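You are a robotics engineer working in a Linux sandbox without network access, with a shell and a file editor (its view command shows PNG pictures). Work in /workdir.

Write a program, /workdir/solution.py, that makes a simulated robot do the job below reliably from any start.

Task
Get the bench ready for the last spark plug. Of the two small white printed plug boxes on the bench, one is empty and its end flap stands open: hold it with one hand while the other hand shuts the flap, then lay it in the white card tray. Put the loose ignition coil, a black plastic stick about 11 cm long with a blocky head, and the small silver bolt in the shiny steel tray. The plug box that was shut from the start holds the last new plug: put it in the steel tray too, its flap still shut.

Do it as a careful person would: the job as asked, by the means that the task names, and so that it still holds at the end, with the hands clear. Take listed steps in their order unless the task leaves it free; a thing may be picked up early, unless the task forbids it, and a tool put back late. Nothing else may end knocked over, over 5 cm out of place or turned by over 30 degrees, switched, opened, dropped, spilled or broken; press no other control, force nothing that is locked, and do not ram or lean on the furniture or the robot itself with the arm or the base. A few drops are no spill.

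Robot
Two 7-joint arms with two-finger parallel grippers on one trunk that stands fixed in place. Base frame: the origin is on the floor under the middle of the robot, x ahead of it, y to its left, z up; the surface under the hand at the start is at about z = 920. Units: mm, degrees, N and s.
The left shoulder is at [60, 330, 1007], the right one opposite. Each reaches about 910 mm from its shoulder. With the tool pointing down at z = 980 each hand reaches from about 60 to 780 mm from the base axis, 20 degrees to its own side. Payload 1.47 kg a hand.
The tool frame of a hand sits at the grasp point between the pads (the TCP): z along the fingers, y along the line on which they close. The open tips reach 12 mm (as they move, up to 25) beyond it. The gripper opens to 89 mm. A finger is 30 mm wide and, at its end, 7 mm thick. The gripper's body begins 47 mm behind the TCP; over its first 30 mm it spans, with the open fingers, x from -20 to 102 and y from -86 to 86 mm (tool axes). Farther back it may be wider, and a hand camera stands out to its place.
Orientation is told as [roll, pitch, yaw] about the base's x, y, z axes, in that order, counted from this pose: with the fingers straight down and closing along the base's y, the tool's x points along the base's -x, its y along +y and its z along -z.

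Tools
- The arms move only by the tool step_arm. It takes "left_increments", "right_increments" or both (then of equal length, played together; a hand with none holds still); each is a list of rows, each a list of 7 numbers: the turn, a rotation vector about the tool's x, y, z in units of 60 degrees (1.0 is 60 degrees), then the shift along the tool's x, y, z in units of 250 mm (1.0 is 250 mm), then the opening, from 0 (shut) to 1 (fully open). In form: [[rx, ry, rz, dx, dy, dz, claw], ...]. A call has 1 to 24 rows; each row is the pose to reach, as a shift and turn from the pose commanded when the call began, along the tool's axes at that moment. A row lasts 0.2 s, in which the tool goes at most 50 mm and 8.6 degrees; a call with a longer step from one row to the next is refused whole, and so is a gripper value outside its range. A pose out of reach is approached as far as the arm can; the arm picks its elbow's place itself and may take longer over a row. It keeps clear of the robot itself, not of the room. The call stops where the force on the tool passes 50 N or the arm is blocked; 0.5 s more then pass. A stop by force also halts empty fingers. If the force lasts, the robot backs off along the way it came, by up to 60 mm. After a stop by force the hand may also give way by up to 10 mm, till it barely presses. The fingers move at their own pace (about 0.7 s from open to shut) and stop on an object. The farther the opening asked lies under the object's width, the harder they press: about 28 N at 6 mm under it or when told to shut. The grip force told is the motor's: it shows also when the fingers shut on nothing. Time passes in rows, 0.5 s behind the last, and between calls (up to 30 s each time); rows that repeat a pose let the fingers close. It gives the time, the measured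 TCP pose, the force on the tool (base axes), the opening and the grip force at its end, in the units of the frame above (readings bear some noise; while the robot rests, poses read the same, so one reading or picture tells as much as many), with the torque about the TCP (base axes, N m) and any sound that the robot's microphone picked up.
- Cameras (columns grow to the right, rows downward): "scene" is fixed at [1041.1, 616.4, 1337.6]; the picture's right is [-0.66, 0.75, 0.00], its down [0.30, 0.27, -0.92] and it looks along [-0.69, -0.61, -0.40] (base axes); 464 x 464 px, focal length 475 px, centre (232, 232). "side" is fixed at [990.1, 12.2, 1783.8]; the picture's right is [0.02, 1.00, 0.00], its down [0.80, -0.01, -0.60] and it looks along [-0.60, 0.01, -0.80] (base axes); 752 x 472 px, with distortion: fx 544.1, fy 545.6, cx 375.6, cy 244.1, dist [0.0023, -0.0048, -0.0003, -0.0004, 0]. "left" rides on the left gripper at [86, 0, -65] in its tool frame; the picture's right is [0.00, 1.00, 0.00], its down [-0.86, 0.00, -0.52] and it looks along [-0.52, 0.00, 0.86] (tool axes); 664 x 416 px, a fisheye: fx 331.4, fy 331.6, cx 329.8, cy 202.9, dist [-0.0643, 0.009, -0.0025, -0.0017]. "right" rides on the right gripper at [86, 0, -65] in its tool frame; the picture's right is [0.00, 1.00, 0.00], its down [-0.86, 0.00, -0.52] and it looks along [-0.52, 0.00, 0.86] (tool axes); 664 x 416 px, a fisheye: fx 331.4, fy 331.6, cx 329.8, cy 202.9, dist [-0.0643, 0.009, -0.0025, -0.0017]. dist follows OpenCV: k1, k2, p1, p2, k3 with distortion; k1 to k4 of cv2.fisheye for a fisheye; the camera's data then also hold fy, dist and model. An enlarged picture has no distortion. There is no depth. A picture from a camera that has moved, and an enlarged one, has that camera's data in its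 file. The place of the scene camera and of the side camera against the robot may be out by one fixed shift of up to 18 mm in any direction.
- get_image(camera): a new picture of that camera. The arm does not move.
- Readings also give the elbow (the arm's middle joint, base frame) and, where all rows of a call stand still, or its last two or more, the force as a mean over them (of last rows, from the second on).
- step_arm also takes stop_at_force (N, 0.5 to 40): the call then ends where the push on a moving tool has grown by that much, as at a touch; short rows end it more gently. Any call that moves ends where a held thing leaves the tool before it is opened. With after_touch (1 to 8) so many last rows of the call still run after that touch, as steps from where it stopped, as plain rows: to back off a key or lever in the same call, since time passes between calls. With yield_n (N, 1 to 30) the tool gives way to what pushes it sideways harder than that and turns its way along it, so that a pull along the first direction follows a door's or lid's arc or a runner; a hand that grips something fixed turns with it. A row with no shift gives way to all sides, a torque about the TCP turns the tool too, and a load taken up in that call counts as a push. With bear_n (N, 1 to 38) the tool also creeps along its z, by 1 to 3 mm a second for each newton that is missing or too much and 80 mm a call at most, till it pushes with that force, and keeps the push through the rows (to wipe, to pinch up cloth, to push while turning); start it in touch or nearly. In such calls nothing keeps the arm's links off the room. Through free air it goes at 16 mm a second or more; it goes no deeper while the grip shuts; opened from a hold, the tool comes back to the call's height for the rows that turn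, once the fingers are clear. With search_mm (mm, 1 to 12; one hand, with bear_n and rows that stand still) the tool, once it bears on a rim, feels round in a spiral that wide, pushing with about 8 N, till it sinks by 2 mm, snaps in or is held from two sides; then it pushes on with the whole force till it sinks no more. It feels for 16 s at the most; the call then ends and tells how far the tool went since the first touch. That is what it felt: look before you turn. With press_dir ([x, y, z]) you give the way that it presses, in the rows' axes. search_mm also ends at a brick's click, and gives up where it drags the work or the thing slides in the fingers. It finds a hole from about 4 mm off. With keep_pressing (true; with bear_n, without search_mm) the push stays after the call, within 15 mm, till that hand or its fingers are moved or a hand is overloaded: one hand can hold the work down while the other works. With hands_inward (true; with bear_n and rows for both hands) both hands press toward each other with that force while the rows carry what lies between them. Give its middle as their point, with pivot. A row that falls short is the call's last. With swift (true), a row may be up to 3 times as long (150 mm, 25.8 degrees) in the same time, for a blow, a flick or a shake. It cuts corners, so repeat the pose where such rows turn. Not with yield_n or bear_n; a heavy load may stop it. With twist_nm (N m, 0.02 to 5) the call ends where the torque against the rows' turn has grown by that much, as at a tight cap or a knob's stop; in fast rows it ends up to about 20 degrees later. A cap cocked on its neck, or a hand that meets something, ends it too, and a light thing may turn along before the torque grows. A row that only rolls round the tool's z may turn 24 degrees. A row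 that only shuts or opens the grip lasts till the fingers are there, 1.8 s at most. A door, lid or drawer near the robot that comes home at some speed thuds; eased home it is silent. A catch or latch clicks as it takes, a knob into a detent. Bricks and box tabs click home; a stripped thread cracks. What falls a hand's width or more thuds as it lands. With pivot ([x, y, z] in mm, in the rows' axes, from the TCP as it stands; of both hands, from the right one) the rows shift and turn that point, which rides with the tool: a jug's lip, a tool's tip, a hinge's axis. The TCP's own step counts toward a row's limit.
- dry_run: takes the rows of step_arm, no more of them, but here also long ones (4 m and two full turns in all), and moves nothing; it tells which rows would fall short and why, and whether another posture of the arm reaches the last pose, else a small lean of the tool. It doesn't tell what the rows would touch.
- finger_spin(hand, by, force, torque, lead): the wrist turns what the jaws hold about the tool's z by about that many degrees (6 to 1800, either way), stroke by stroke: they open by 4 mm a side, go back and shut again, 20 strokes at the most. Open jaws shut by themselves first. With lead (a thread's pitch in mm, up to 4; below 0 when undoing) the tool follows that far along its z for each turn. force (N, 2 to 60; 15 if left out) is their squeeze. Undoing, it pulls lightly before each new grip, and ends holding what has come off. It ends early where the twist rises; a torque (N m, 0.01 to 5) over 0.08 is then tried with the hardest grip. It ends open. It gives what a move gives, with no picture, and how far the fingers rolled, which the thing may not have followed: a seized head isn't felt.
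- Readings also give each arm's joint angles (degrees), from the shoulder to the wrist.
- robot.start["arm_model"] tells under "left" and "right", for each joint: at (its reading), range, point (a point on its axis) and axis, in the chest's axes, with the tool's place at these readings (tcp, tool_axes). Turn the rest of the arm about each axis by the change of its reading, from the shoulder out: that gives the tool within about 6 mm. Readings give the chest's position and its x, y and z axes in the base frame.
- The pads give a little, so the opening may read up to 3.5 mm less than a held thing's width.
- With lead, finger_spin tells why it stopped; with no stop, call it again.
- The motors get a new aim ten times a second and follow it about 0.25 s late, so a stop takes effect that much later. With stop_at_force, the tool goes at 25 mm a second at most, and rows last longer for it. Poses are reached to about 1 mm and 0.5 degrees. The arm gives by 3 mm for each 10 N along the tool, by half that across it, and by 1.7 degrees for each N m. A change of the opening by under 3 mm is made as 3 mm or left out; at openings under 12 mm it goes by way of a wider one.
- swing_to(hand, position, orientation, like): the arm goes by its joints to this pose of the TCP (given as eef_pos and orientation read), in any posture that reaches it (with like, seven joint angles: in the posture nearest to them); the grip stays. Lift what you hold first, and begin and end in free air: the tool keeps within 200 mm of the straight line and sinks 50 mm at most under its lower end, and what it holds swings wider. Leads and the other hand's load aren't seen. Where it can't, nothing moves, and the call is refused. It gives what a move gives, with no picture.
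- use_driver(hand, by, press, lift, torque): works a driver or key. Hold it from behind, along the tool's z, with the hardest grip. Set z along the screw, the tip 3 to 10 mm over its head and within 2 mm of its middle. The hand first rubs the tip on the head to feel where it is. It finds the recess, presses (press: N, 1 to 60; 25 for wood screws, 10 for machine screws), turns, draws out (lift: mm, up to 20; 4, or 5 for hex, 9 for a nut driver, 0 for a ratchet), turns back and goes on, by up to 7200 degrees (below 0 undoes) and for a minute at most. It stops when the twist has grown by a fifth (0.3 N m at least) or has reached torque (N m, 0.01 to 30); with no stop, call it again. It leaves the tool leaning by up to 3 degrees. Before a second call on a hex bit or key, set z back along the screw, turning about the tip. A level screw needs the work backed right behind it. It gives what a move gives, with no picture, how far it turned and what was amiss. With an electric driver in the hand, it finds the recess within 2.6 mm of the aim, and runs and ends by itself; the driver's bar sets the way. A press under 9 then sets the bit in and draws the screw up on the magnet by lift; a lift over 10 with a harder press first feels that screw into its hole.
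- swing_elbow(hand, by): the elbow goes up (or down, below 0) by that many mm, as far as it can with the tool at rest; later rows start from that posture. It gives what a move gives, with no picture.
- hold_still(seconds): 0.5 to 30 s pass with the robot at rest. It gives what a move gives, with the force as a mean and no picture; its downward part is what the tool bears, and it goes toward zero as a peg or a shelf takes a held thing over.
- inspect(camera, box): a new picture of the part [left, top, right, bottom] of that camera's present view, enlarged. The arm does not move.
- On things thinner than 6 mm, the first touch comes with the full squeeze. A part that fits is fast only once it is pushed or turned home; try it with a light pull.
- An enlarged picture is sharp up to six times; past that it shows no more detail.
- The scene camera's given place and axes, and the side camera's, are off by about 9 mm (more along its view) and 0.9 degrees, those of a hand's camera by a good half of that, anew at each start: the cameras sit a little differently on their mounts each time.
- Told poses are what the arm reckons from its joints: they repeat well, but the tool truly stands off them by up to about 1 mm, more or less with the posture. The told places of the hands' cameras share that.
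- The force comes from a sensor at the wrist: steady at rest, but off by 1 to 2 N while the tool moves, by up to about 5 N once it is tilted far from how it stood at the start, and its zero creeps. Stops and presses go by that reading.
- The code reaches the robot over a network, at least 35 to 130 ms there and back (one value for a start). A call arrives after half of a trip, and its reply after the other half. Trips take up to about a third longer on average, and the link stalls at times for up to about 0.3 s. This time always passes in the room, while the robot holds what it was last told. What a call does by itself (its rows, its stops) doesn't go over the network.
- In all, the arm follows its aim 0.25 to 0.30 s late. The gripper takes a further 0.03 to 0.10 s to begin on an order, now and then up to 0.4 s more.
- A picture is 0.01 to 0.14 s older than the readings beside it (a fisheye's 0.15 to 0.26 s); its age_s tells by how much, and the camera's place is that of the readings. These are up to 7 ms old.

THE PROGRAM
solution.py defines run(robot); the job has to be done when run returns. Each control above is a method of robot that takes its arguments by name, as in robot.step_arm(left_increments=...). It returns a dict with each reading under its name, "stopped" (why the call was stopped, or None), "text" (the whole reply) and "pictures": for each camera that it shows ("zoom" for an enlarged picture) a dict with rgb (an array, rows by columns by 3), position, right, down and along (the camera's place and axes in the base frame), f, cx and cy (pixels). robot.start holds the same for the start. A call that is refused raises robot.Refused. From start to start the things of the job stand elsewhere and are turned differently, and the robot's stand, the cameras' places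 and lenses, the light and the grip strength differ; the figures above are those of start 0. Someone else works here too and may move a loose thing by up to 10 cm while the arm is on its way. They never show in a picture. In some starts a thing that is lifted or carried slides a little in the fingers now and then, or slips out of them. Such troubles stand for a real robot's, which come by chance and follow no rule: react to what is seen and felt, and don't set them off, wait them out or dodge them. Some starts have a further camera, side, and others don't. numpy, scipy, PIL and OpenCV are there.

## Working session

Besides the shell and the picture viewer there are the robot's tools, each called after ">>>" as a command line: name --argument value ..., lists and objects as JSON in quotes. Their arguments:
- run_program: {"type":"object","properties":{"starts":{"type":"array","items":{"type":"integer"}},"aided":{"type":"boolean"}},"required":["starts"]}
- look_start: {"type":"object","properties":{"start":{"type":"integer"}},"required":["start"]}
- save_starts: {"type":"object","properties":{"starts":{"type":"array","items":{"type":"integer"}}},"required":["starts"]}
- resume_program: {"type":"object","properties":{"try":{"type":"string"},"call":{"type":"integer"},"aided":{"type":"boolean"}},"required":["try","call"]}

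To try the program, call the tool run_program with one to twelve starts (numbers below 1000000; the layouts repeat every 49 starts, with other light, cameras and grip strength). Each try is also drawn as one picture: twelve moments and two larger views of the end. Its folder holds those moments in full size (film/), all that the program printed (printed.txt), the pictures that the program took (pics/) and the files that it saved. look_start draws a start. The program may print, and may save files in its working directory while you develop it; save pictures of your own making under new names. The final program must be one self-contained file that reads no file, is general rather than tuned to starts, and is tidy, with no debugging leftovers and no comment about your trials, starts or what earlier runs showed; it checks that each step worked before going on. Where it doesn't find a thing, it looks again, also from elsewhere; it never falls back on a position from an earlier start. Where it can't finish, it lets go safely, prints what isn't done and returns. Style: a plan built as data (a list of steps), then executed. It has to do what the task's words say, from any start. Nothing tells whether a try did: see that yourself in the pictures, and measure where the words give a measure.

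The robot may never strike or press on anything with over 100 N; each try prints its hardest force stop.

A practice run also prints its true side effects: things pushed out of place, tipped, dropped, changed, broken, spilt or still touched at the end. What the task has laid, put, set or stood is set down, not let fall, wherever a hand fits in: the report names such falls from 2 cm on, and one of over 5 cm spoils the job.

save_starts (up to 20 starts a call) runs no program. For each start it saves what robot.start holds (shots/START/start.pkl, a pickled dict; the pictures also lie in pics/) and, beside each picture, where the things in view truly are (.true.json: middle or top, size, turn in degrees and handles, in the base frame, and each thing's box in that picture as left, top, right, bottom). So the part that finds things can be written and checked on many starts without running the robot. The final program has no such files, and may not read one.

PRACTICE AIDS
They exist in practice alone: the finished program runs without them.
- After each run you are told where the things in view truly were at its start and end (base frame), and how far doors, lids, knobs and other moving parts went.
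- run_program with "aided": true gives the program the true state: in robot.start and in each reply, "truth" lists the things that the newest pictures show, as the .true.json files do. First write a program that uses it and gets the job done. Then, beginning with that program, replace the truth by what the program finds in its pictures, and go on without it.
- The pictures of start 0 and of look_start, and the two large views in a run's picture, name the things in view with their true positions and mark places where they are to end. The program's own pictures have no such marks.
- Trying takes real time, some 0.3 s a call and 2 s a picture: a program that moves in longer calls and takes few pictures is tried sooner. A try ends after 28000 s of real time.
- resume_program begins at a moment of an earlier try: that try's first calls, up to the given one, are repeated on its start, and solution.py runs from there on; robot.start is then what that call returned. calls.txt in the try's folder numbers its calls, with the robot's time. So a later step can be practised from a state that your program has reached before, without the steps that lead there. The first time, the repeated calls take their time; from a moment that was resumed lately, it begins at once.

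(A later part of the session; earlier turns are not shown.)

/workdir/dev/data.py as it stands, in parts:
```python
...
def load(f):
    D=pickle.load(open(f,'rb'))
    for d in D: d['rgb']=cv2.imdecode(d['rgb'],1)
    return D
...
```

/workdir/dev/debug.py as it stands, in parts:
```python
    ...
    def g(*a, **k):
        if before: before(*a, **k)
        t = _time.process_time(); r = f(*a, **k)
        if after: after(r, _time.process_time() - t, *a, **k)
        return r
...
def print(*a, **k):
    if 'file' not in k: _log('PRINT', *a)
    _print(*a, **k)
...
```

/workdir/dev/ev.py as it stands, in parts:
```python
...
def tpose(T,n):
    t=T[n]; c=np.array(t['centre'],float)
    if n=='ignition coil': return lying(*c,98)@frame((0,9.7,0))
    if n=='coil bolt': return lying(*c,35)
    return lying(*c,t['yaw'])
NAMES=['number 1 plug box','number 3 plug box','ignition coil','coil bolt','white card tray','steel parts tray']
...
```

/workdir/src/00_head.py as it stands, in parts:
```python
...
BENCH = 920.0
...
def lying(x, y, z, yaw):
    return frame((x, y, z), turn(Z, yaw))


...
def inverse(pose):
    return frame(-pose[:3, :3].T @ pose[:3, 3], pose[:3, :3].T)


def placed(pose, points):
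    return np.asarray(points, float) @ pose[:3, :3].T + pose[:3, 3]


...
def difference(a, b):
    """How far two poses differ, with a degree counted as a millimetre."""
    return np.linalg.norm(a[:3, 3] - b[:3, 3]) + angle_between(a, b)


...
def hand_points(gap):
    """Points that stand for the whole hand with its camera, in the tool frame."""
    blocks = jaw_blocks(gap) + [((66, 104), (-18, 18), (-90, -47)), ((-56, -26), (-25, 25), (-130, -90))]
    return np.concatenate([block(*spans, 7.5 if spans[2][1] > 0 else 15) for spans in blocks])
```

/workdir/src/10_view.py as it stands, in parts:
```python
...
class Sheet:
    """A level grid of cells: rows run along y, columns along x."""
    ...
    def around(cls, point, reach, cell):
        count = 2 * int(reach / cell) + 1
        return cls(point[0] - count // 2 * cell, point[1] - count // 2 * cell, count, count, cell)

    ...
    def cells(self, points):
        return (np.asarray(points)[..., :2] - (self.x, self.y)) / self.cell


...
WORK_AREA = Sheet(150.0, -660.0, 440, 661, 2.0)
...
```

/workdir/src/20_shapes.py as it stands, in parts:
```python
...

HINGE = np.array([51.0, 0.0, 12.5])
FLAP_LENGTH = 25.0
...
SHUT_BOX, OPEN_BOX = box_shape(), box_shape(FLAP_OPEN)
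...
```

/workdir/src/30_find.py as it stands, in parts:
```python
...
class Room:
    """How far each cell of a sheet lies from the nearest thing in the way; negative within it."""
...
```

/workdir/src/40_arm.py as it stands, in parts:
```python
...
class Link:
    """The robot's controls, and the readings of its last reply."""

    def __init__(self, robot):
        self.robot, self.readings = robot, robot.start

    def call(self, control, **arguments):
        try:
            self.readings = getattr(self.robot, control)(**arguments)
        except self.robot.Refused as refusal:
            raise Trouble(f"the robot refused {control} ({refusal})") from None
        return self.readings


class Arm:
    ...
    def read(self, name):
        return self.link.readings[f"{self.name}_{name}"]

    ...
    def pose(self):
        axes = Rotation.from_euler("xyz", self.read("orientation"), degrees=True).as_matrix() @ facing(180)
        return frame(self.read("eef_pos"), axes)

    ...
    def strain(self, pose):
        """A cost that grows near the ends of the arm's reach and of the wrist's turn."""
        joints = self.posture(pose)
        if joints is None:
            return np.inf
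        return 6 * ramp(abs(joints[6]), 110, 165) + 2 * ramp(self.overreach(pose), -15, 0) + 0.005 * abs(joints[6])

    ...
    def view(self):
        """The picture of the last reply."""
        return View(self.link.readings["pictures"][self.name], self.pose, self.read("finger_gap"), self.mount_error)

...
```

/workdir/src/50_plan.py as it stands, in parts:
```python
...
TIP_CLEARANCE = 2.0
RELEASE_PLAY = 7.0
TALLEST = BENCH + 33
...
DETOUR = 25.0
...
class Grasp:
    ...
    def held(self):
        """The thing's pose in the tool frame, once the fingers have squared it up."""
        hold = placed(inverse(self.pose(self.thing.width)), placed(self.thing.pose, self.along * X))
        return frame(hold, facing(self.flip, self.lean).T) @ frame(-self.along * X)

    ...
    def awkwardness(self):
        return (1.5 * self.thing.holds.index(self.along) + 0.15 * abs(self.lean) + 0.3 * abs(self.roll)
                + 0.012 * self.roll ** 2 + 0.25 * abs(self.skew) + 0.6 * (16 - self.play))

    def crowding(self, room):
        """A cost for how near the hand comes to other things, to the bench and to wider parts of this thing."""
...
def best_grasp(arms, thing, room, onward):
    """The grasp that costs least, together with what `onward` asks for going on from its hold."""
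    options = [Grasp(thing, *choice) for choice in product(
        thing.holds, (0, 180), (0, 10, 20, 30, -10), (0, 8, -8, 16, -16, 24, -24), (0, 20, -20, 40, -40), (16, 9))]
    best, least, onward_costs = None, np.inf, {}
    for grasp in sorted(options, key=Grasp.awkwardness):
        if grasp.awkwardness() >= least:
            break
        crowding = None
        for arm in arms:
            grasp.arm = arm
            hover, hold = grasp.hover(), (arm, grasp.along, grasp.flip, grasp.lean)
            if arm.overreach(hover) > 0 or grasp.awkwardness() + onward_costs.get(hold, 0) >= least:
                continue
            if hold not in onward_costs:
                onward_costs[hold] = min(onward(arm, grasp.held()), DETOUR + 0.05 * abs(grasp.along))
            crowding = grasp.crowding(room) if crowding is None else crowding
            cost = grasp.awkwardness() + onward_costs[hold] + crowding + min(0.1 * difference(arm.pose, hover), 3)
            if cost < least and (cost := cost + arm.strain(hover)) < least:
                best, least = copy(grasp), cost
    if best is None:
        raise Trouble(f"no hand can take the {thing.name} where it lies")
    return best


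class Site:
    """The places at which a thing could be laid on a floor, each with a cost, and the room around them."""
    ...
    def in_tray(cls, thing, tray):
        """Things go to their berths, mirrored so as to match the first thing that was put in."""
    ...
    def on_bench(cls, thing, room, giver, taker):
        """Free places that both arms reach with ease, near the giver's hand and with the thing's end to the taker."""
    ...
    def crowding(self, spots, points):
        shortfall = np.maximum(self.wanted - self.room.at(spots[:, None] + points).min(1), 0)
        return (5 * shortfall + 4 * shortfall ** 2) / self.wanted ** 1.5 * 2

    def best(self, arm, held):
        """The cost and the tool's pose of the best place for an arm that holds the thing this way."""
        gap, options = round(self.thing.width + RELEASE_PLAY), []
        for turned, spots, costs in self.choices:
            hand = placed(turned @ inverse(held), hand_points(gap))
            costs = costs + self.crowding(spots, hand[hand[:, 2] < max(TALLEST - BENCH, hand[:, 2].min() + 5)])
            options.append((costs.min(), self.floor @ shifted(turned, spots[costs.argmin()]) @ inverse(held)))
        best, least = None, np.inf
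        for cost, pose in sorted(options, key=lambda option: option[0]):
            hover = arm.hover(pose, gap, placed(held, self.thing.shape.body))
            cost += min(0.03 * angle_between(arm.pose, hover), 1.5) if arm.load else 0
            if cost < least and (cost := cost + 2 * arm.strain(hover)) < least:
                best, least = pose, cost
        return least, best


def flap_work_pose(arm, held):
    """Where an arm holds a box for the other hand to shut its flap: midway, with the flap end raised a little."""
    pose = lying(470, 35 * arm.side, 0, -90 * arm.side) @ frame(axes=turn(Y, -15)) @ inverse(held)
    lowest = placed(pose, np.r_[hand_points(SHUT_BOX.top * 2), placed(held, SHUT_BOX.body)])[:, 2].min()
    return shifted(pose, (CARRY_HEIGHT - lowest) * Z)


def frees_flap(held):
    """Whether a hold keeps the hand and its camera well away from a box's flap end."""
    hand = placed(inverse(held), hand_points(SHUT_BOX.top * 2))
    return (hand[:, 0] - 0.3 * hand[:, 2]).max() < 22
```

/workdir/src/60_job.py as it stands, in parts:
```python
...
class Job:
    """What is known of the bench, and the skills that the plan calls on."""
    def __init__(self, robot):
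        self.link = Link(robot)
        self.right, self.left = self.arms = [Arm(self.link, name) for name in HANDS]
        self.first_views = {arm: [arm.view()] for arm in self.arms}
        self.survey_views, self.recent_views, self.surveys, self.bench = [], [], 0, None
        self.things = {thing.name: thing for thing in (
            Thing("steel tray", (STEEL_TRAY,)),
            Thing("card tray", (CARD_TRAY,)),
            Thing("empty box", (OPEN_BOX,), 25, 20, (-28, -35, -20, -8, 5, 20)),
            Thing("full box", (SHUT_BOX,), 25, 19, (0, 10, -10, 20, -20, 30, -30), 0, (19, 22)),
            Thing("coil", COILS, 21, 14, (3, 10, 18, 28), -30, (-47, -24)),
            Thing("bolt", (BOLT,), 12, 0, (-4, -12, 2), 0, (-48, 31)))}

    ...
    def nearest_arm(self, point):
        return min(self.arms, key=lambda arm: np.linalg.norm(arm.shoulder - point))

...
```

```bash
# ---------------------------------------------------------------- the plan

@dataclass
class Step:
    words: str
    skill: callable
    things: tuple = ()


PLAN = [
    Step("look over the bench", Job.survey),
    Step("shut the flap of the empty box", Job.shut_flap, ("empty box", "card tray")),
    Step("lay the empty box in the card tray", Job.put, ("empty box", "card tray")),
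    Step("put the coil in the steel tray", Job.put, ("coil", "steel tray")),
    Step("put the bolt in the steel tray", Job.put, ("bolt", "steel tray")),
    Step("put the full box in the steel tray", Job.put, ("full box", "steel tray")),
    Step("take the hands clear", Job.clear_hands),
]
ATTEMPTS = 4


def carry_out(job, step):
    """Tries a step till it has worked. Tells whether it has."""
    for _ in range(ATTEMPTS):
        try:
            job.recover()
            step.skill(job, *(job.things[name] for name in step.things))
            return True
        except Trouble as trouble:
            print(f"Trying to {step.words}: {trouble}.")
    try:
        job.let_go_safely()
    except Trouble as trouble:
        print(f"Trying to let go: {trouble}.")
    return False


def run(robot):
    job = Job(robot)
    undone = [step.words for step in PLAN if not carry_out(job, step)]
    print("Not done: " + "; ".join(undone) + "." if undone else "The bench is ready.")
E
cat > dev/debug.py <<'E'


# ================================================================ DEV ONLY
import time as _time, pickle as _pickle, traceback as _tb
np.set_printoptions(precision=1, suppress=True, linewidth=200)
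_LOG = open('log.txt', 'w'); _DATA = []; _S = {'truth': {}, 'clock': 0, 'job': None, 'n': 0}
def _log(*a): print(f"[{_S['n']:3d} {_S['clock']:5.1f}]", *a, file=_LOG, flush=True)
_TN = {'empty box': 'number 1 plug box', 'full box': 'number 3 plug box', 'coil': 'ignition coil', 'bolt': 'coil bolt', 'card tray': 'white card tray', 'steel tray': 'steel parts tray'}
def _p(p): return 'None' if p is None else f"({p[0,3]:.1f},{p[1,3]:.1f},{p[2,3]:.1f} h{heading(p[:3,0]):.0f} pitch{np.degrees(np.arcsin(p[2,0])):.0f} roll{np.degrees(np.arcsin(p[2,1])):.0f})"
def _t(name):
    t = _S['truth'].get(_TN[name]); return '' if t is None else f"true {t['centre']} y{t['yaw']} t{t['tilt']}"
def _s(g): return f"M{g.merit:.2f}{'*' if g.sure else ' '} e{g.edges:.2f} m{g.marks:.2f} in{g.inner:.2f} ar{g.around:.2f} seen{g.seen:.2f} {_p(g.pose)}"
_call = Link.call
def _dcall(self, control, **k):
    try: r = _call(self, control, **k)
    except Trouble as e: _S['n'] += 1; _log('REFUSED', control, e); raise
    _S['clock'] = r['clock']; _S['n'] += 1
    for t in r.get('truth') or []:
        _S['truth'][t['name'] if 'flap' not in t['name'] else 'flap' + str(t['pivot'])] = t
    if control in ('step_arm', 'swing_to'):
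        h = k.get('hand') or ('left' if 'left_increments' in k else 'right')
        _log('  ', control[:5], h[0], len(k.get(h + '_increments', [])), r[h + '_eef_pos'], 'q', np.round(r[h + '_joint angles']).astype(int).tolist(), 'gap', r[h + '_finger_gap'], r[h + '_grasp_force'], 'F', r[h + '_contact_force'], 'STOP ' + str(r['stopped']) if r['stopped'] else '', r.get('heard') or '')
    return r
Link.call = _dcall
_view = Arm.view
def _dview(self):
    v = _view(self); d = dict(self.link.readings['pictures'][self.name]); d['rgb'] = cv2.imencode('.png', d['rgb'])[1]
    j = _S['job']
    d.update(hand=self.name, n=_S['n'], tool=self.pose, gap=v.gap, truth=dict(_S['truth']), err=self.mount_error, load=self.load and self.load.name, held=self.held, tag=_S.get('step'),
             known={n: (t.pose, t.shapes.index(t.shape) if t.shape in t.shapes else 0, t.shape is OPEN_BOX) for n, t in j.things.items()} if j else {})
    _DATA.append(d); return v
Arm.view = _dview
def _wrap(cls, name, after=None, before=None):
    f = getattr(cls, name) if cls else globals()[name]
    def g(*a, **k):
        if before: before(*a, **k)
        t = _time.process_time(); r = f(*a, **k)
        if after: after(r, _time.process_time() - t, *a, **k)
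        return r
    setattr(cls, name, g) if cls else globals().__setitem__(name, g)
def _after_fit(r, dt, shape, views, pose, *a, **k):
    if k.get('on_wood') is False: _log('fit', 'held' if len(a) > 1 else 'in tray', _s(r), 'from', _p(pose))
_wrap(None, 'fit', _after_fit)
_sp = {}
def _after_search(r, dt, *a, **k): _sp['s'] = r
_wrap(None, 'search', _after_search)
_wrap(Job, 'identify', lambda r, dt, j, t: _log('identify', t.name, _p(t.pose), _t(t.name), [round(float(g.merit), 2) for g in _sp['s']], f'{dt:.1f}s'))
_wrap(Job, 'spot', lambda r, dt, j, t, v: _log('spot', t.name, r, _s(fit(t.shape, [v], t.pose, (1, 1, 1))), _t(t.name), [round(float(g.merit), 2) for g in _sp['s']], f'{dt:.1f}s'))
_wrap(None, 'best_grasp', lambda g, dt, arms, t, room, on: _log('grasp', t.name, g.arm.name, 'along', g.along, 'flip', g.flip, 'lean', g.lean, 'roll', g.roll, 'skew', g.skew, 'open', g.opening, f'crowd {g.crowding(room):.1f} onward {on(g.arm, g.held()):.1f} {dt:.1f}s'))
_wrap(Job, 'set_down', before=lambda j, arm, hover, pose: _log('set_down', arm.load.name, 'tool', _p(pose), 'thing', _p(pose @ arm.held)))
_wrap(None, 'flap_evidence', lambda r, dt, *a: _log(f'flap {r:.2f}', [(t['now'], t['pivot']) for k, t in _S['truth'].items() if 'flap' in k][-2:]))
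_wrap(None, 'calibrate', lambda r, dt, *a: _log('mount', r[:3, 3], rotvec(r[:3, :3]), f'{dt:.1f}s'))
def _before_step(job, step): _S['job'] = job; _S['step'] = step.words; _log('=====', step.words)
_wrap(None, 'carry_out', before=_before_step)
_print = print
def print(*a, **k):
    if 'file' not in k: _log('PRINT', *a)
    _print(*a, **k)
_run = run
def run(robot):
    try: _run(robot)
    except Exception: _log(_tb.format_exc()); raise
    finally: _pickle.dump(_DATA, open('views.pkl', 'wb'))
E
cat > dev/build.sh <<'E'
#!/bin/bash
cd /workdir; cat src/*.py > solution.py; [ "$1" = final ] || cat dev/debug.py >> solution.py; [ -n "$2" ] && cat "$2" >> solution.py; python3 -m py_compile solution.py && wc -l solution.py
E
chmod +x dev/build.sh; dev/build.sh
```

```text
1500 solution.py
```

```bash
cd /workdir; wc -l src/*; cat > dev/plantest.py <<'E'
exec(open('/workdir/dev/ev.py').read().split("if __name__")[0])
class FakeRobot:
    Refused=RuntimeError
    def __init__(s,st): s.start=st
def room_truth(job,T,sheet,skip):
    m=np.zeros((sheet.rows,sheet.columns),np.uint8)
    for n,t in T.items():
        if n in NAMES or 'flap' in n: continue
        if 'corners' in t: P=np.array(t['corners'])
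        else:
            sz=sorted(t['size'])[::-1]; P=placed(lying(*t['centre'],t['yaw']),[(a*sz[0]/2,b*sz[1]/2,0) for a,b in((1,1),(1,-1),(-1,-1),(-1,1))])
        cv2.fillPoly(m,[sheet.cells(P).astype(np.int32)],1)
    for t in job.things.values():
        if t is not skip: cv2.fillPoly(m,[sheet.cells(placed(t.pose,np.c_[t.shape.outline,t.shape.outline[:,0]*0])).astype(np.int32)],1)
    m[:,:max(0,int((job.things['bolt'].x0-105-sheet.x)/sheet.cell))]=1
    o,i=(np.minimum(cv2.distanceTransform(x,cv2.DIST_L2,5),99) for x in(1-m,m)); return Room(sheet,(o-i)*sheet.cell)
TN={'empty box':'number 1 plug box','full box':'number 3 plug box','coil':'ignition coil','bolt':'coil bolt','card tray':'white card tray','steel tray':'steel parts tray'}
for s in map(int,sys.argv[1:]):
    st=pickle.load(open(f'/workdir/shots/{s}/start.pkl','rb')); job=Job(FakeRobot(st)); T=start_truth(s)
    for n,t in job.things.items():
        t.shape=t.shapes[-1]; t.pose=tpose(T,TN[n]); t.pose[2,3]=BENCH+t.shape.rest
    job.things['bolt'].x0=job.things['bolt'].pose[0,3]
    out=[f'{s:2d}']; t0=time.time()
    for n,tr in(('empty box','card tray'),('coil','steel tray'),('bolt','steel tray'),('full box','steel tray')):
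        t,tray=job.things[n],job.things[tr]; o=n[:5]+':'
        for leg in range(4):
            site=Site.in_tray(t,tray)
            on=(lambda a,h: a.strain(flap_work_pose(a,h))+site.best(a,h)[0] if frees_flap(h) else np.inf) if n=='empty box' else (lambda a,h: site.best(a,h)[0])
            room=room_truth(job,T,Sheet.around(t.pose[:3,3],150,1.5),t)
            try: g=best_grasp(job.arms,t,room,on)
            except Trouble as e: o+=' FAIL'; break
            h=g.held(); c=on(g.arm,h)
            o+=f" {g.arm.name[0]}{g.along}"+''.join(f'{k}{v}' for k,v in(('L',g.lean),('R',g.roll),('S',g.skew),('p',16-g.play),('!',round(g.crowding(room)))) if v)+f'({c:.0f})'
            if c<2*DETOUR:
                t.pose=site.best(g.arm,h)[1]@h; tray.contents.append(t)
                if s<3: o+=str(placed(inverse(tray.pose),t.pose[:3,3])[:2].round())
                break
            c,p=Site.on_bench(t,room_truth(job,T,WORK_AREA,t),g.arm,job.nearest_arm((t if n=='empty box' else tray).pose[:3,3])).best(g.arm,h)
            if p is None: o+=' NOSPOT'; break
            t.pose=p@h; o+=f' >{c:.0f}>'
        out.append(o.ljust(34 if 'box' in n else 18))
    print(*out,f'{time.time()-t0:.0f}s',flush=True)
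E
time (python3 dev/plantest.py $(seq 0 24) > /tmp/a.txt 2>&1 & python3 dev/plantest.py $(seq 25 48) > /tmp/b.txt 2>&1; wait); cat /tmp/a.txt /tmp/b.txt
```

```text
  131 src/00_head.py
  177 src/10_view.py
  175 src/20_shapes.py
  222 src/30_find.py
  209 src/40_arm.py
  183 src/50_plan.py
  299 src/60_job.py
   41 src/70_run.py
 1437 total
 0 empty: r-28(3)[8. 1.]              coil: l3(2)[-12.  18.] bolt: r-4(6)[-33. -30.] full : r0(46)[ 12. -24.]           3s
Traceback (most recent call last):
  File "/workdir/dev/plantest.py", line 29, in <module>
    room=room_truth(job,T,Sheet.around(t.pose[:3,3],150,1.5),t)
  File "/workdir/dev/plantest.py", line 11, in room_truth
    sz=sorted(t['size'])[::-1]; P=placed(lying(*t['centre'],t['yaw']),[(a*sz[0]/2,b*sz[1]/2,0) for a,b in((1,1),(1,-1),(-1,-1),(-1,1))])
              ~^^^^^^^^
KeyError: 'size'
25 empty: r-28L20(4)                  coil: l3(2)        bolt: l-12(4)      full : r0(inf) >2> l0(28)          5s
26 empty: r-28L20(2)                  coil: l3R-8(2)     bolt: l-12(4)      full : r0L10(inf) >1> l0(28)       4s
27 empty: r-28(3)                     coil: l3R-8(2)     bolt: r-4(6)       full : r0L10(46)                   3s
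Traceback (most recent call last):
  File "/workdir/dev/plantest.py", line 29, in <module>
    room=room_truth(job,T,Sheet.around(t.pose[:3,3],150,1.5),t)
  File "/workdir/dev/plantest.py", line 11, in room_truth
    sz=sorted(t['size'])[::-1]; P=placed(lying(*t['centre'],t['yaw']),[(a*sz[0]/2,b*sz[1]/2,0) for a,b in((1,1),(1,-1),(-1,-1),(-1,1))])
              ~^^^^^^^^
KeyError: 'size'
real	0m12.642s
user	0m15.412s
sys	0m0.515s
```

```bash
cd /workdir; python3 - <<'E'
s=open('src/50_plan.py').read()
s=s.replace("RELEASE_PLAY = 7.0","RELEASE_PLAY = 6.0")
s=s.replace("gap, options = round(self.thing.width + RELEASE_PLAY), []","gap, options = self.thing.width, []")
s=s.replace('''            cost = grasp.awkwardness() + onward_costs[hold] + crowding + min(0.1 * difference(arm.pose, hover), 3)
''','''            way = difference(arm.pose, hover)
            cost = grasp.awkwardness() + onward_costs[hold] + crowding + min(0.1 * way, 2) + 0.003 * way
''')
s=s.replace('''    hand = placed(inverse(held), hand_points(SHUT_BOX.top * 2))
    return (hand[:, 0] - 0.3 * hand[:, 2]).max() < 22''','''    hand = placed(inverse(held), hand_points(BOX_WIDTH))
    return held[0, 0] < 0 and (hand[:, 0] - 0.3 * hand[:, 2]).max() < 24''')
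s=s.replace("hand_points(SHUT_BOX.top * 2)","hand_points(BOX_WIDTH)")
open('src/50_plan.py','w').write(s)
s=open('src/20_shapes.py').read()
s=s.replace("HINGE = np","BOX_WIDTH = 25\nHINGE = np")
open('src/20_shapes.py','w').write(s)
s=open('src/60_job.py').read()
s=s.replace("(OPEN_BOX,), 25,","(OPEN_BOX,), BOX_WIDTH,").replace("(SHUT_BOX,), 25,","(SHUT_BOX,), BOX_WIDTH,")
open('src/60_job.py','w').write(s)
s=open('dev/plantest.py').read()
s=s.replace("if n in NAMES or 'flap' in n: continue","if n in NAMES or 'flap' in n or not('size' in t or 'corners' in t): continue")
open('dev/plantest.py','w').write(s)
E
time (python3 dev/plantest.py $(seq 0 24) > /tmp/a.txt 2>&1 & python3 dev/plantest.py $(seq 25 48) > /tmp/b.txt 2>&1; wait); cat /tmp/a.txt /tmp/b.txt
```

```text
 0 empty: r-28(3)[8. 1.]              coil: l3(1)[-15.  24.] bolt: l-4(2)[-45. -33.] full : r0(1)[ 18. -21.]            1s
 1 empty: r-28(3)[-7. -2.]            coil: l3R-16(2)[-15.  24.] bolt: l-4(1)[-45. -33.] full : r0R8(0)[ 18. -21.]          1s
 2 empty: r-28(3)[-7. -2.]            coil: l3R-8(2)[-15.  24.] bolt: l-4(1)[-45. -33.] full : r0L20(1)[ 18. -21.]         1s
 3 empty: r-28(2)                     coil: l3(2)        bolt: l-4(1)       full : l0L20(1)                    1s
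 4 empty: r-8(3)                      coil: l3R-8(2)     bolt: l-4(1)       full : l0L30R8(1)                  2s
 5 empty: r-28(3)                     coil: l3R-8(2)     bolt: l-4(1)       full : l0L20R8(1)                  1s
 6 empty: r-28(3)                     coil: l3(1)        bolt: l-4(2)       full : l0L20(1)                    1s
 7 empty: r-28(3)                     coil: l3(2)        bolt: l-4(1)       full : l0L20(1)                    1s
 8 empty: r-28S20(3)                  coil: l3R-8(2)     bolt: l-4(1)       full : r0L10(1)                    2s
 9 empty: r-28(3)                     coil: l3R-8(1)     bolt: l-4(2)       full : r0(1)                       1s
10 empty: l-28R-16(3)                 coil: l3R-8(1)     bolt: l-4(2)       full : l0L20R8(1)                  2s
11 empty: l-35L-10R-8(3)              coil: l3R-16(2)    bolt: l-4(1)       full : l-10L30R16(1)               2s
12 empty: r-28(3)                     coil: l3R-8(2)     bolt: l-4(1)       full : r0(1)                       1s
13 empty: r-28(3)                     coil: l3(2)        bolt: l-4(1)       full : r0L30(1)                    1s
14 empty: r-28(3)                     coil: l3R-8(2)     bolt: l-4(1)       full : r10L10(0)                   1s
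15 empty: r-28(3)                     coil: l3R-8(2)     bolt: l-4(1)       full : r0(1)                       1s
16 empty: r-28(3)                     coil: l3R-8(2)     bolt: l-4(1)       full : l0L30R8(1)                  2s
17 empty: r-28(3)                     coil: l3R-8(1)     bolt: l-4(1)       full : l0L30R8(1)                  1s
18 empty: r-28(3)                     coil: l3(2)        bolt: l-4(1)       full : r0(0)                       1s
19 empty: r-28(3)                     coil: l3R-16(1)    bolt: l-4(2)       full : r0R8(1)                     1s
20 empty: r-28L-10(3)                 coil: l3R-8(2)     bolt: l-4(1)       full : r0L10(1)                    1s
21 empty: r-28(3)                     coil: l3R-8(2)     bolt: l-4(1)       full : r0(1)                       1s
22 empty: l-28R-8(3)                  coil: l3R-16(2)    bolt: l-4(1)       full : r20L30R8(6)                 2s
23 empty: r-28(3)                     coil: l3R-8(2)     bolt: l-4(1)       full : r0L10(1)                    1s
24 empty: r-28(3)                     coil: l3R-8(1)     bolt: l-4(1)       full : l0L30R8(1)                  1s
25 empty: r-28R8(3)                   coil: l3(2)        bolt: l-4(1)       full : l0L30(1)                    2s
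26 empty: l-28R-8(3)                  coil: l3R-8(2)     bolt: l-4(1)       full : l0L20R8(1)                  2s
27 empty: r-28(3)                     coil: l3R-8(1)     bolt: l-4(2)       full : r0L10(1)                    1s
28 empty: r-28(3)                     coil: l3(2)        bolt: l-4(1)       full : r0(1)                       1s
29 empty: r-28(3)                     coil: l3R-8(1)     bolt: l-4S20(2)    full : r0L10(1)                    2s
30 empty: r-28(3)                     coil: l3R-8(1)     bolt: l-4(1)       full : r0(1)                       1s
31 empty: r-28(3)                     coil: l3R-8(2)     bolt: l-4(1)       full : r0(1)                       1s
32 empty: r-28L10R16S40(4)            coil: l3R-8(2)     bolt: l-4(1)       full : r0L20(1)                    2s
33 empty: r-28(3)                     coil: l3R-16(1)    bolt: l-4(1)       full : r0L10R8(1)                  1s
34 empty: r-28(2)                     coil: l3R-8(2)     bolt: l-4(1)       full : r0L10(1)                    1s
35 empty: r-28(3)                     coil: l3(2)        bolt: l-4(1)       full : l0L30(1)                    1s
36 empty: r-28L10R-8(4)               coil: l3R-16(1)    bolt: l-4(2)       full : l0L30R16(1)                 2s
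37 empty: r-28(3)                     coil: l3(1)        bolt: l-4(2)       full : l0L20(1)                    1s
38 empty: r-28(3)                     coil: l3R-16(2)    bolt: l-4(1)       full : r0L30R8(0)                  1s
39 empty: r-28(3)                     coil: l3R-8(2)     bolt: l-4(1)       full : l0L30R8(1)                  1s
40 empty: r-28(4)                     coil: l3R-16(2)    bolt: l-4(1)       full : r0L10R8(0)                  1s
41 empty: r-28L10R8(4)                coil: l3R-16(2)    bolt: l-4(1)       full : l0L30R16(1)                 2s
42 empty: r-28(3)                     coil: l3(1)        bolt: l-4(2)       full : l0L30R8(1)                  2s
43 empty: r-28(3)                     coil: l3R-16(2)    bolt: l-4(1)       full : r10L20R8(1)                 1s
44 empty: r-28S-20(3)                 coil: l3R-16(2)    bolt: l-4(1)       full : l0L30R16(1)                 2s
45 empty: l-28(3)                     coil: l3R-8(1)     bolt: l-4(2)       full : r0L10(1)                    1s
46 empty: r-28(3)                     coil: l3L30R-16S40(1) bolt: l-4(2)       full : r10L30R16S-20(4)            2s
47 empty: r-8(3)                      coil: l3R-8(2)     bolt: l-4(1)       full : r0L10(1)                    1s
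48 empty: r-28(3)                     coil: l3(1)        bolt: l-4(2)       full : l0L20R8(1)                  2s
real	0m37.965s
user	1m12.947s
sys	0m1.258s
```

```bash
cd /workdir; dev/build.sh
```

```text
1502 solution.py
```

>>> run_program --starts '[0]' --aided true

```text
start 0: the program crashed; ended at 10 s after 4 calls; force stops 0; side effects: none; picture: runs/010_start0/film.png
truly, at the start (base frame, mm): number 1 plug box middle [427.0, -310.0, 932.0], turned -158.0 degrees; end flap middle [371.0, -332.0, 953.0], turned to 130.0 degrees (shut 0.0, open 170.0); white card tray middle [324.0, -133.0, 935.0], turned 76.0 degrees; coil bolt middle [305.0, 154.0, 925.0], turned -90.0 degrees; steel parts tray middle [281.0, 301.0, 932.0], turned 0.0 degrees; ignition coil middle [707.0, 339.0, 932.0], turned -82.0 degrees; number 3 plug box middle [650.0, -150.0, 932.0], turned -90.0 degrees; cardboard plug sleeve middle [473.0, -80.0, 927.0], turned -80.0 degrees; cardboard plug sleeve middle [514.0, -154.0, 927.0], turned -150.0 degrees; old number 2 spark plug middle [660.0, 111.0, 927.0], turned 96.0 degrees; old number 1 spark plug middle [646.0, 166.0, 927.0], turned 113.0 degrees; blue rag middle [545.0, -535.0, 926.0], its own corners [[473.0, -677.0, 923.0], [478.0, -676.0, 929.0], [480.0, -395.0, 929.0], [476.0, -396.0, 923.0]], 53% lying open; end flap middle [650.0, -200.0, 932.0], turned to 0.0 degrees (shut 0.0, open 170.0)
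truly, at the end (base frame, mm): number 1 plug box middle [427.0, -310.0, 932.0], turned -158.0 degrees; end flap middle [371.0, -332.0, 953.0], turned to 130.0 degrees (shut 0.0, open 170.0); white card tray middle [324.0, -133.0, 935.0], turned 76.0 degrees; coil bolt middle [305.0, 154.0, 925.0], turned -90.0 degrees; steel parts tray middle [281.0, 301.0, 932.0], turned 0.0 degrees; ignition coil middle [707.0, 339.0, 932.0], turned -82.0 degrees; number 3 plug box middle [650.0, -150.0, 932.0], turned -90.0 degrees; old number 1 spark plug middle [646.0, 166.0, 927.0], turned 113.0 degrees; red screwdriver middle [585.0, 565.0, 933.0], turned -31.0 degrees; blue rag middle [545.0, -535.0, 926.0], its own corners [[473.0, -677.0, 923.0], [478.0, -676.0, 929.0], [480.0, -395.0, 929.0], [476.0, -396.0, 923.0]], 53% lying open; old number 2 spark plug middle [660.0, 111.0, 927.0], turned 96.0 degrees; spare blue fuse middle [697.0, 490.0, 922.0], turned -90.0 degrees; spare green fuse middle [697.0, 520.0, 922.0], turned -90.0 degrees; spare yellow fuse middle [697.0, 550.0, 922.0], turned -90.0 degrees; thin bolt socket middle [733.0, 535.0, 928.0], turned 1.0 degrees
truly, parts that move: end flap turns from 0 (shut) to 170 (open) degrees: 130 at the start, 130 to 130 on the way, 130 at the end; end flap turns from 0 (shut) to 170 (open) degrees: 0 at the start, 0 to 0 on the way, 0 at the end; end flap turns from 0 (shut) to 170 (open) degrees: 130 at the start, 130 to 130 on the way, 130 at the end
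Traceback (most recent call last):
  File "solution.py", line 1500, in run
    try: _run(robot)
         ~~~~^^^^^^^
  File "solution.py", line 1438, in run
    undone = [step.words for step in PLAN if not carry_out(job, step)]
                                                 ~~~~~~~~~^^^^^^^^^^^
  File "solution.py", line 1476, in g
    t = _time.process_time(); r = f(*a, **k)
                                  ~^^^^^^^^^
  File "solution.py", line 1425, in carry_out
    step.skill(job, *(job.things[name] for name in step.things))
    ~~~~~~~~~~^^^^^^^^^^^^^^^^^^^^^^^^^^^^^^^^^^^^^^^^^^^^^^^^^^
  File "solution.py", line 1149, in survey
    own.append(arm.look())
               ~~~~~~~~^^
  File "solution.py", line 898, in look
    self.link.call("get_image", camera=self.name)
    ~~~~~~~~~~~~~~^^^^^^^^^^^^^^^^^^^^^^^^^^^^^^^
  File "solution.py", line 1456, in _dcall
    _S['clock'] = r['clock']; _S['n'] += 1
                  ~^^^^^^^^^
KeyError: 'clock'
```

```bash
cd /workdir; sed -i "s/_S\['clock'\] = r\['clock'\]/_S['clock'] = r.get('clock', _S['clock'])/" dev/debug.py; dev/build.sh
```

```text
1502 solution.py
```

>>> run_program --starts '[0]' --aided true

```text
start 0: the program crashed; ended at 10 s after 4 calls; force stops 0; side effects: none; picture: runs/011_start0/film.png
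truly, at the start (base frame, mm): number 1 plug box middle [427.0, -310.0, 932.0], turned -158.0 degrees; end flap middle [371.0, -332.0, 953.0], turned to 130.0 degrees (shut 0.0, open 170.0); white card tray middle [324.0, -133.0, 935.0], turned 76.0 degrees; coil bolt middle [305.0, 154.0, 925.0], turned -90.0 degrees; steel parts tray middle [281.0, 301.0, 932.0], turned 0.0 degrees; ignition coil middle [707.0, 339.0, 932.0], turned -82.0 degrees; number 3 plug box middle [650.0, -150.0, 932.0], turned -90.0 degrees; cardboard plug sleeve middle [473.0, -80.0, 927.0], turned -80.0 degrees; cardboard plug sleeve middle [514.0, -154.0, 927.0], turned -150.0 degrees; old number 2 spark plug middle [660.0, 111.0, 927.0], turned 96.0 degrees; old number 1 spark plug middle [646.0, 166.0, 927.0], turned 113.0 degrees; blue rag middle [545.0, -535.0, 926.0], its own corners [[473.0, -677.0, 923.0], [478.0, -676.0, 929.0], [480.0, -395.0, 929.0], [476.0, -396.0, 923.0]], 53% lying open; end flap middle [650.0, -200.0, 932.0], turned to 0.0 degrees (shut 0.0, open 170.0)
truly, at the end (base frame, mm): number 1 plug box middle [427.0, -310.0, 932.0], turned -158.0 degrees; end flap middle [371.0, -332.0, 953.0], turned to 130.0 degrees (shut 0.0, open 170.0); white card tray middle [324.0, -133.0, 935.0], turned 76.0 degrees; coil bolt middle [305.0, 154.0, 925.0], turned -90.0 degrees; steel parts tray middle [281.0, 301.0, 932.0], turned 0.0 degrees; ignition coil middle [707.0, 339.0, 932.0], turned -82.0 degrees; number 3 plug box middle [650.0, -150.0, 932.0], turned -90.0 degrees; old number 1 spark plug middle [646.0, 166.0, 927.0], turned 113.0 degrees; red screwdriver middle [585.0, 565.0, 933.0], turned -31.0 degrees; blue rag middle [545.0, -535.0, 926.0],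 its own corners [[473.0, -677.0, 923.0], [478.0, -676.0, 929.0], [480.0, -395.0, 929.0], [476.0, -396.0, 923.0]], 53% lying open; old number 2 spark plug middle [660.0, 111.0, 927.0], turned 96.0 degrees; spare blue fuse middle [697.0, 490.0, 922.0], turned -90.0 degrees; spare green fuse middle [697.0, 520.0, 922.0], turned -90.0 degrees; spare yellow fuse middle [697.0, 550.0, 922.0], turned -90.0 degrees; thin bolt socket middle [733.0, 535.0, 928.0], turned 1.0 degrees
truly, parts that move: end flap turns from 0 (shut) to 170 (open) degrees: 130 at the start, 130 to 130 on the way, 130 at the end; end flap turns from 0 (shut) to 170 (open) degrees: 0 at the start, 0 to 0 on the way, 0 at the end; end flap turns from 0 (shut) to 170 (open) degrees: 130 at the start, 130 to 130 on the way, 130 at the end
Traceback (most recent call last):
  File "solution.py", line 1500, in run
    try: _run(robot)
         ~~~~^^^^^^^
  File "solution.py", line 1438, in run
    undone = [step.words for step in PLAN if not carry_out(job, step)]
                                                 ~~~~~~~~~^^^^^^^^^^^
  File "solution.py", line 1476, in g
    t = _time.process_time(); r = f(*a, **k)
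                                  ~^^^^^^^^^
  File "solution.py", line 1425, in carry_out
    step.skill(job, *(job.things[name] for name in step.things))
    ~~~~~~~~~~^^^^^^^^^^^^^^^^^^^^^^^^^^^^^^^^^^^^^^^^^^^^^^^^^^
  File "solution.py", line 1149, in survey
    own.append(arm.look())
               ~~~~~~~~^^
  File "solution.py", line 900, in look
    return self.view()
           ~~~~~~~~~^^
  File "solution.py", line 1466, in _dview
    v = _view(self); d = dict(self.link.readings['pictures'][self.name]); d['rgb'] = cv2.imencode('.png', d['rgb'])[1]
  File "solution.py", line 894, in view
    return View(self.link.readings["pictures"][self.name], self.pose, self.read("finger_gap"), self.mount_error)
                                                           ^^^^^^^^^
  File "solution.py", line 751, in pose
    axes = Rotation.from_euler("xyz", self.read("orientation"), degrees=True).as_matrix() @ facing(180)
                                      ~~~~~~~~~^^^^^^^^^^^^^^^
  File "solution.py", line 747, in read
    return self.link.readings[f"{self.name}_{name}"]
           ~~~~~~~~~~~~~~~~~~^^^^^^^^^^^^^^^^^^^^^^^
KeyError: 'left_orientation'
```

```bash
cd /workdir; python3 - <<'E'
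s=open('src/40_arm.py').read()
s=s.replace('''            self.readings = getattr(self.robot, control)(**arguments)
''','''            reply = getattr(self.robot, control)(**arguments)
''').replace('''        return self.readings
''','''        self.readings = {**self.readings, **reply}
        return reply
''').replace("and the readings of its last reply","and the newest of each reading").replace("The picture of the last reply.","The newest picture of this hand's camera.")
open('src/40_arm.py','w').write(s)
E
dev/build.sh
```

```text
1503 solution.py
```

>>> run_program --starts '[0]' --aided true

```text
start 0: the program crashed; ended at 87 s after 45 calls; force stops 0; side effects: plug box is still touched; picture: runs/012_start0/film.png
truly, at the start (base frame, mm): number 1 plug box middle [427.0, -310.0, 932.0], turned -158.0 degrees; end flap middle [371.0, -332.0, 953.0], turned to 130.0 degrees (shut 0.0, open 170.0); white card tray middle [324.0, -133.0, 935.0], turned 76.0 degrees; coil bolt middle [305.0, 154.0, 925.0], turned -90.0 degrees; steel parts tray middle [281.0, 301.0, 932.0], turned 0.0 degrees; ignition coil middle [707.0, 339.0, 932.0], turned -82.0 degrees; number 3 plug box middle [650.0, -150.0, 932.0], turned -90.0 degrees; cardboard plug sleeve middle [473.0, -80.0, 927.0], turned -80.0 degrees; cardboard plug sleeve middle [514.0, -154.0, 927.0], turned -150.0 degrees; old number 2 spark plug middle [660.0, 111.0, 927.0], turned 96.0 degrees; old number 1 spark plug middle [646.0, 166.0, 927.0], turned 113.0 degrees; blue rag middle [545.0, -535.0, 926.0], its own corners [[473.0, -677.0, 923.0], [478.0, -676.0, 929.0], [480.0, -395.0, 929.0], [476.0, -396.0, 923.0]], 53% lying open; end flap middle [650.0, -200.0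, 932.0], turned to 0.0 degrees (shut 0.0, open 170.0)
truly, at the end (base frame, mm): number 1 plug box middle [472.0, -35.0, 991.0], turned 90.0 degrees; end flap middle [472.0, 14.0, 1004.0], turned to -0.0 degrees (shut 0.0, open 170.0); white card tray middle [324.0, -133.0, 935.0], turned 76.0 degrees; coil bolt middle [305.0, 154.0, 925.0], turned -90.0 degrees; steel parts tray middle [281.0, 301.0, 932.0], turned 0.0 degrees; ignition coil middle [707.0, 339.0, 932.0], turned -82.0 degrees; number 3 plug box middle [650.0, -150.0, 932.0], turned -90.0 degrees; cardboard plug sleeve middle [473.0, -80.0, 927.0], turned -80.0 degrees; cardboard plug sleeve middle [514.0, -154.0, 927.0], turned -150.0 degrees; old number 2 spark plug middle [660.0, 111.0, 927.0], turned 96.0 degrees; blue ratchet reverse lever middle [740.0, -103.0, 937.0], turned to 25.0 degrees (shut -25.0, open 25.0); old number 1 spark plug middle [646.0, 166.0, 927.0], turned 113.0 degrees; blue ratchet square drive middle [766.0, -81.0, 936.0], turned to 0.0 degrees (shut 0.0, open 360.0); blue ratchet middle [746.0, -192.0, 934.0], turned -93.0 degrees; blue T-handle plug wrench middle [810.0, 114.0, 928.0], turned 94.0 degrees; long spark plug socket middle [831.0, -215.0, 929.0], turned -2.0 degrees
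truly, parts that move: end flap turns from 0 (shut) to 170 (open) degrees: 130 at the start, 130 to 130 on the way, 130 at the end; end flap turns from 0 (shut) to 170 (open) degrees: 0 at the start, 0 to 0 on the way, 0 at the end; end flap turns from 0 (shut) to 170 (open) degrees: 130 at the start, -0 to 130 on the way, -0 at the end; blue ratchet square drive turns from 0 (shut) to 360 (open) degrees: 0 at the start, 0 to 0 on the way, 0 at the end; blue ratchet reverse lever turns from -25 (shut) to 25 (open) degrees: 25 at the start, 25 to 25 on the way, 25 at the end
Traceback (most recent call last):
  File "solution.py", line 1501, in run
    try: _run(robot)
         ~~~~^^^^^^^
  File "solution.py", line 1439, in run
    undone = [step.words for step in PLAN if not carry_out(job, step)]
                                                 ~~~~~~~~~^^^^^^^^^^^
  File "solution.py", line 1477, in g
    t = _time.process_time(); r = f(*a, **k)
                                  ~^^^^^^^^^
  File "solution.py", line 1426, in carry_out
    step.skill(job, *(job.things[name] for name in step.things))
    ~~~~~~~~~~^^^^^^^^^^^^^^^^^^^^^^^^^^^^^^^^^^^^^^^^^^^^^^^^^^
  File "solution.py", line 1354, in shut_flap
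    return self.fold(arm, self.other(arm))
           ~~~~~~~~~^^^^^^^^^^^^^^^^^^^^^^
  File "solution.py", line 1380, in fold
    if flap_evidence(views[:1], holder.pose @ holder.held, range(60, 171, 10)) > 0.5:
       ~~~~~~~~~~~~~^^^^^^^^^^^^^^^^^^^^^^^^^^^^^^^^^^^^^^^^^^^^^^^^^^^^^^^^^^
  File "solution.py", line 1477, in g
    t = _time.process_time(); r = f(*a, **k)
                                  ~^^^^^^^^^
  File "solution.py", line 674, in flap_evidence
    return max(np.sqrt(edge_evidence(np.array(flap_edges(angle)), views, pose[None], 1.5)[0][0]
  File "solution.py", line 674, in <genexpr>
    return max(np.sqrt(edge_evidence(np.array(flap_edges(angle)), views, pose[None], 1.5)[0][0]
                       ~~~~~~~~~~~~~^^^^^^^^^^^^^^^^^^^^^^^^^^^^^^^^^^^^^^^^^^^^^^^^^^^^^
  File "solution.py", line 539, in edge_evidence
    (a, shows_a), (b, shows_b) = tones_at(view, poses, inner), tones_at(view, poses, outer)
                                 ~~~~~~~~^^^^^^^^^^^^^^^^^^^^
  File "solution.py", line 529, in tones_at
    return sample(view.tone, pixels), sample(view.clear, pixels) > 0.99
           ~~~~~~^^^^^^^^^^^^^^^^^^^
  File "solution.py", line 165, in sample
    values = cv2.remap(image, grid, None, cv2.INTER_LINEAR, borderValue=(outside,) * 4)
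cv2.error: OpenCV(4.12.0) /io/opencv/modules/imgproc/src/imgwarp.cpp:1703: error: (-215:Assertion failed) !_map1.empty() in function 'remap'
```

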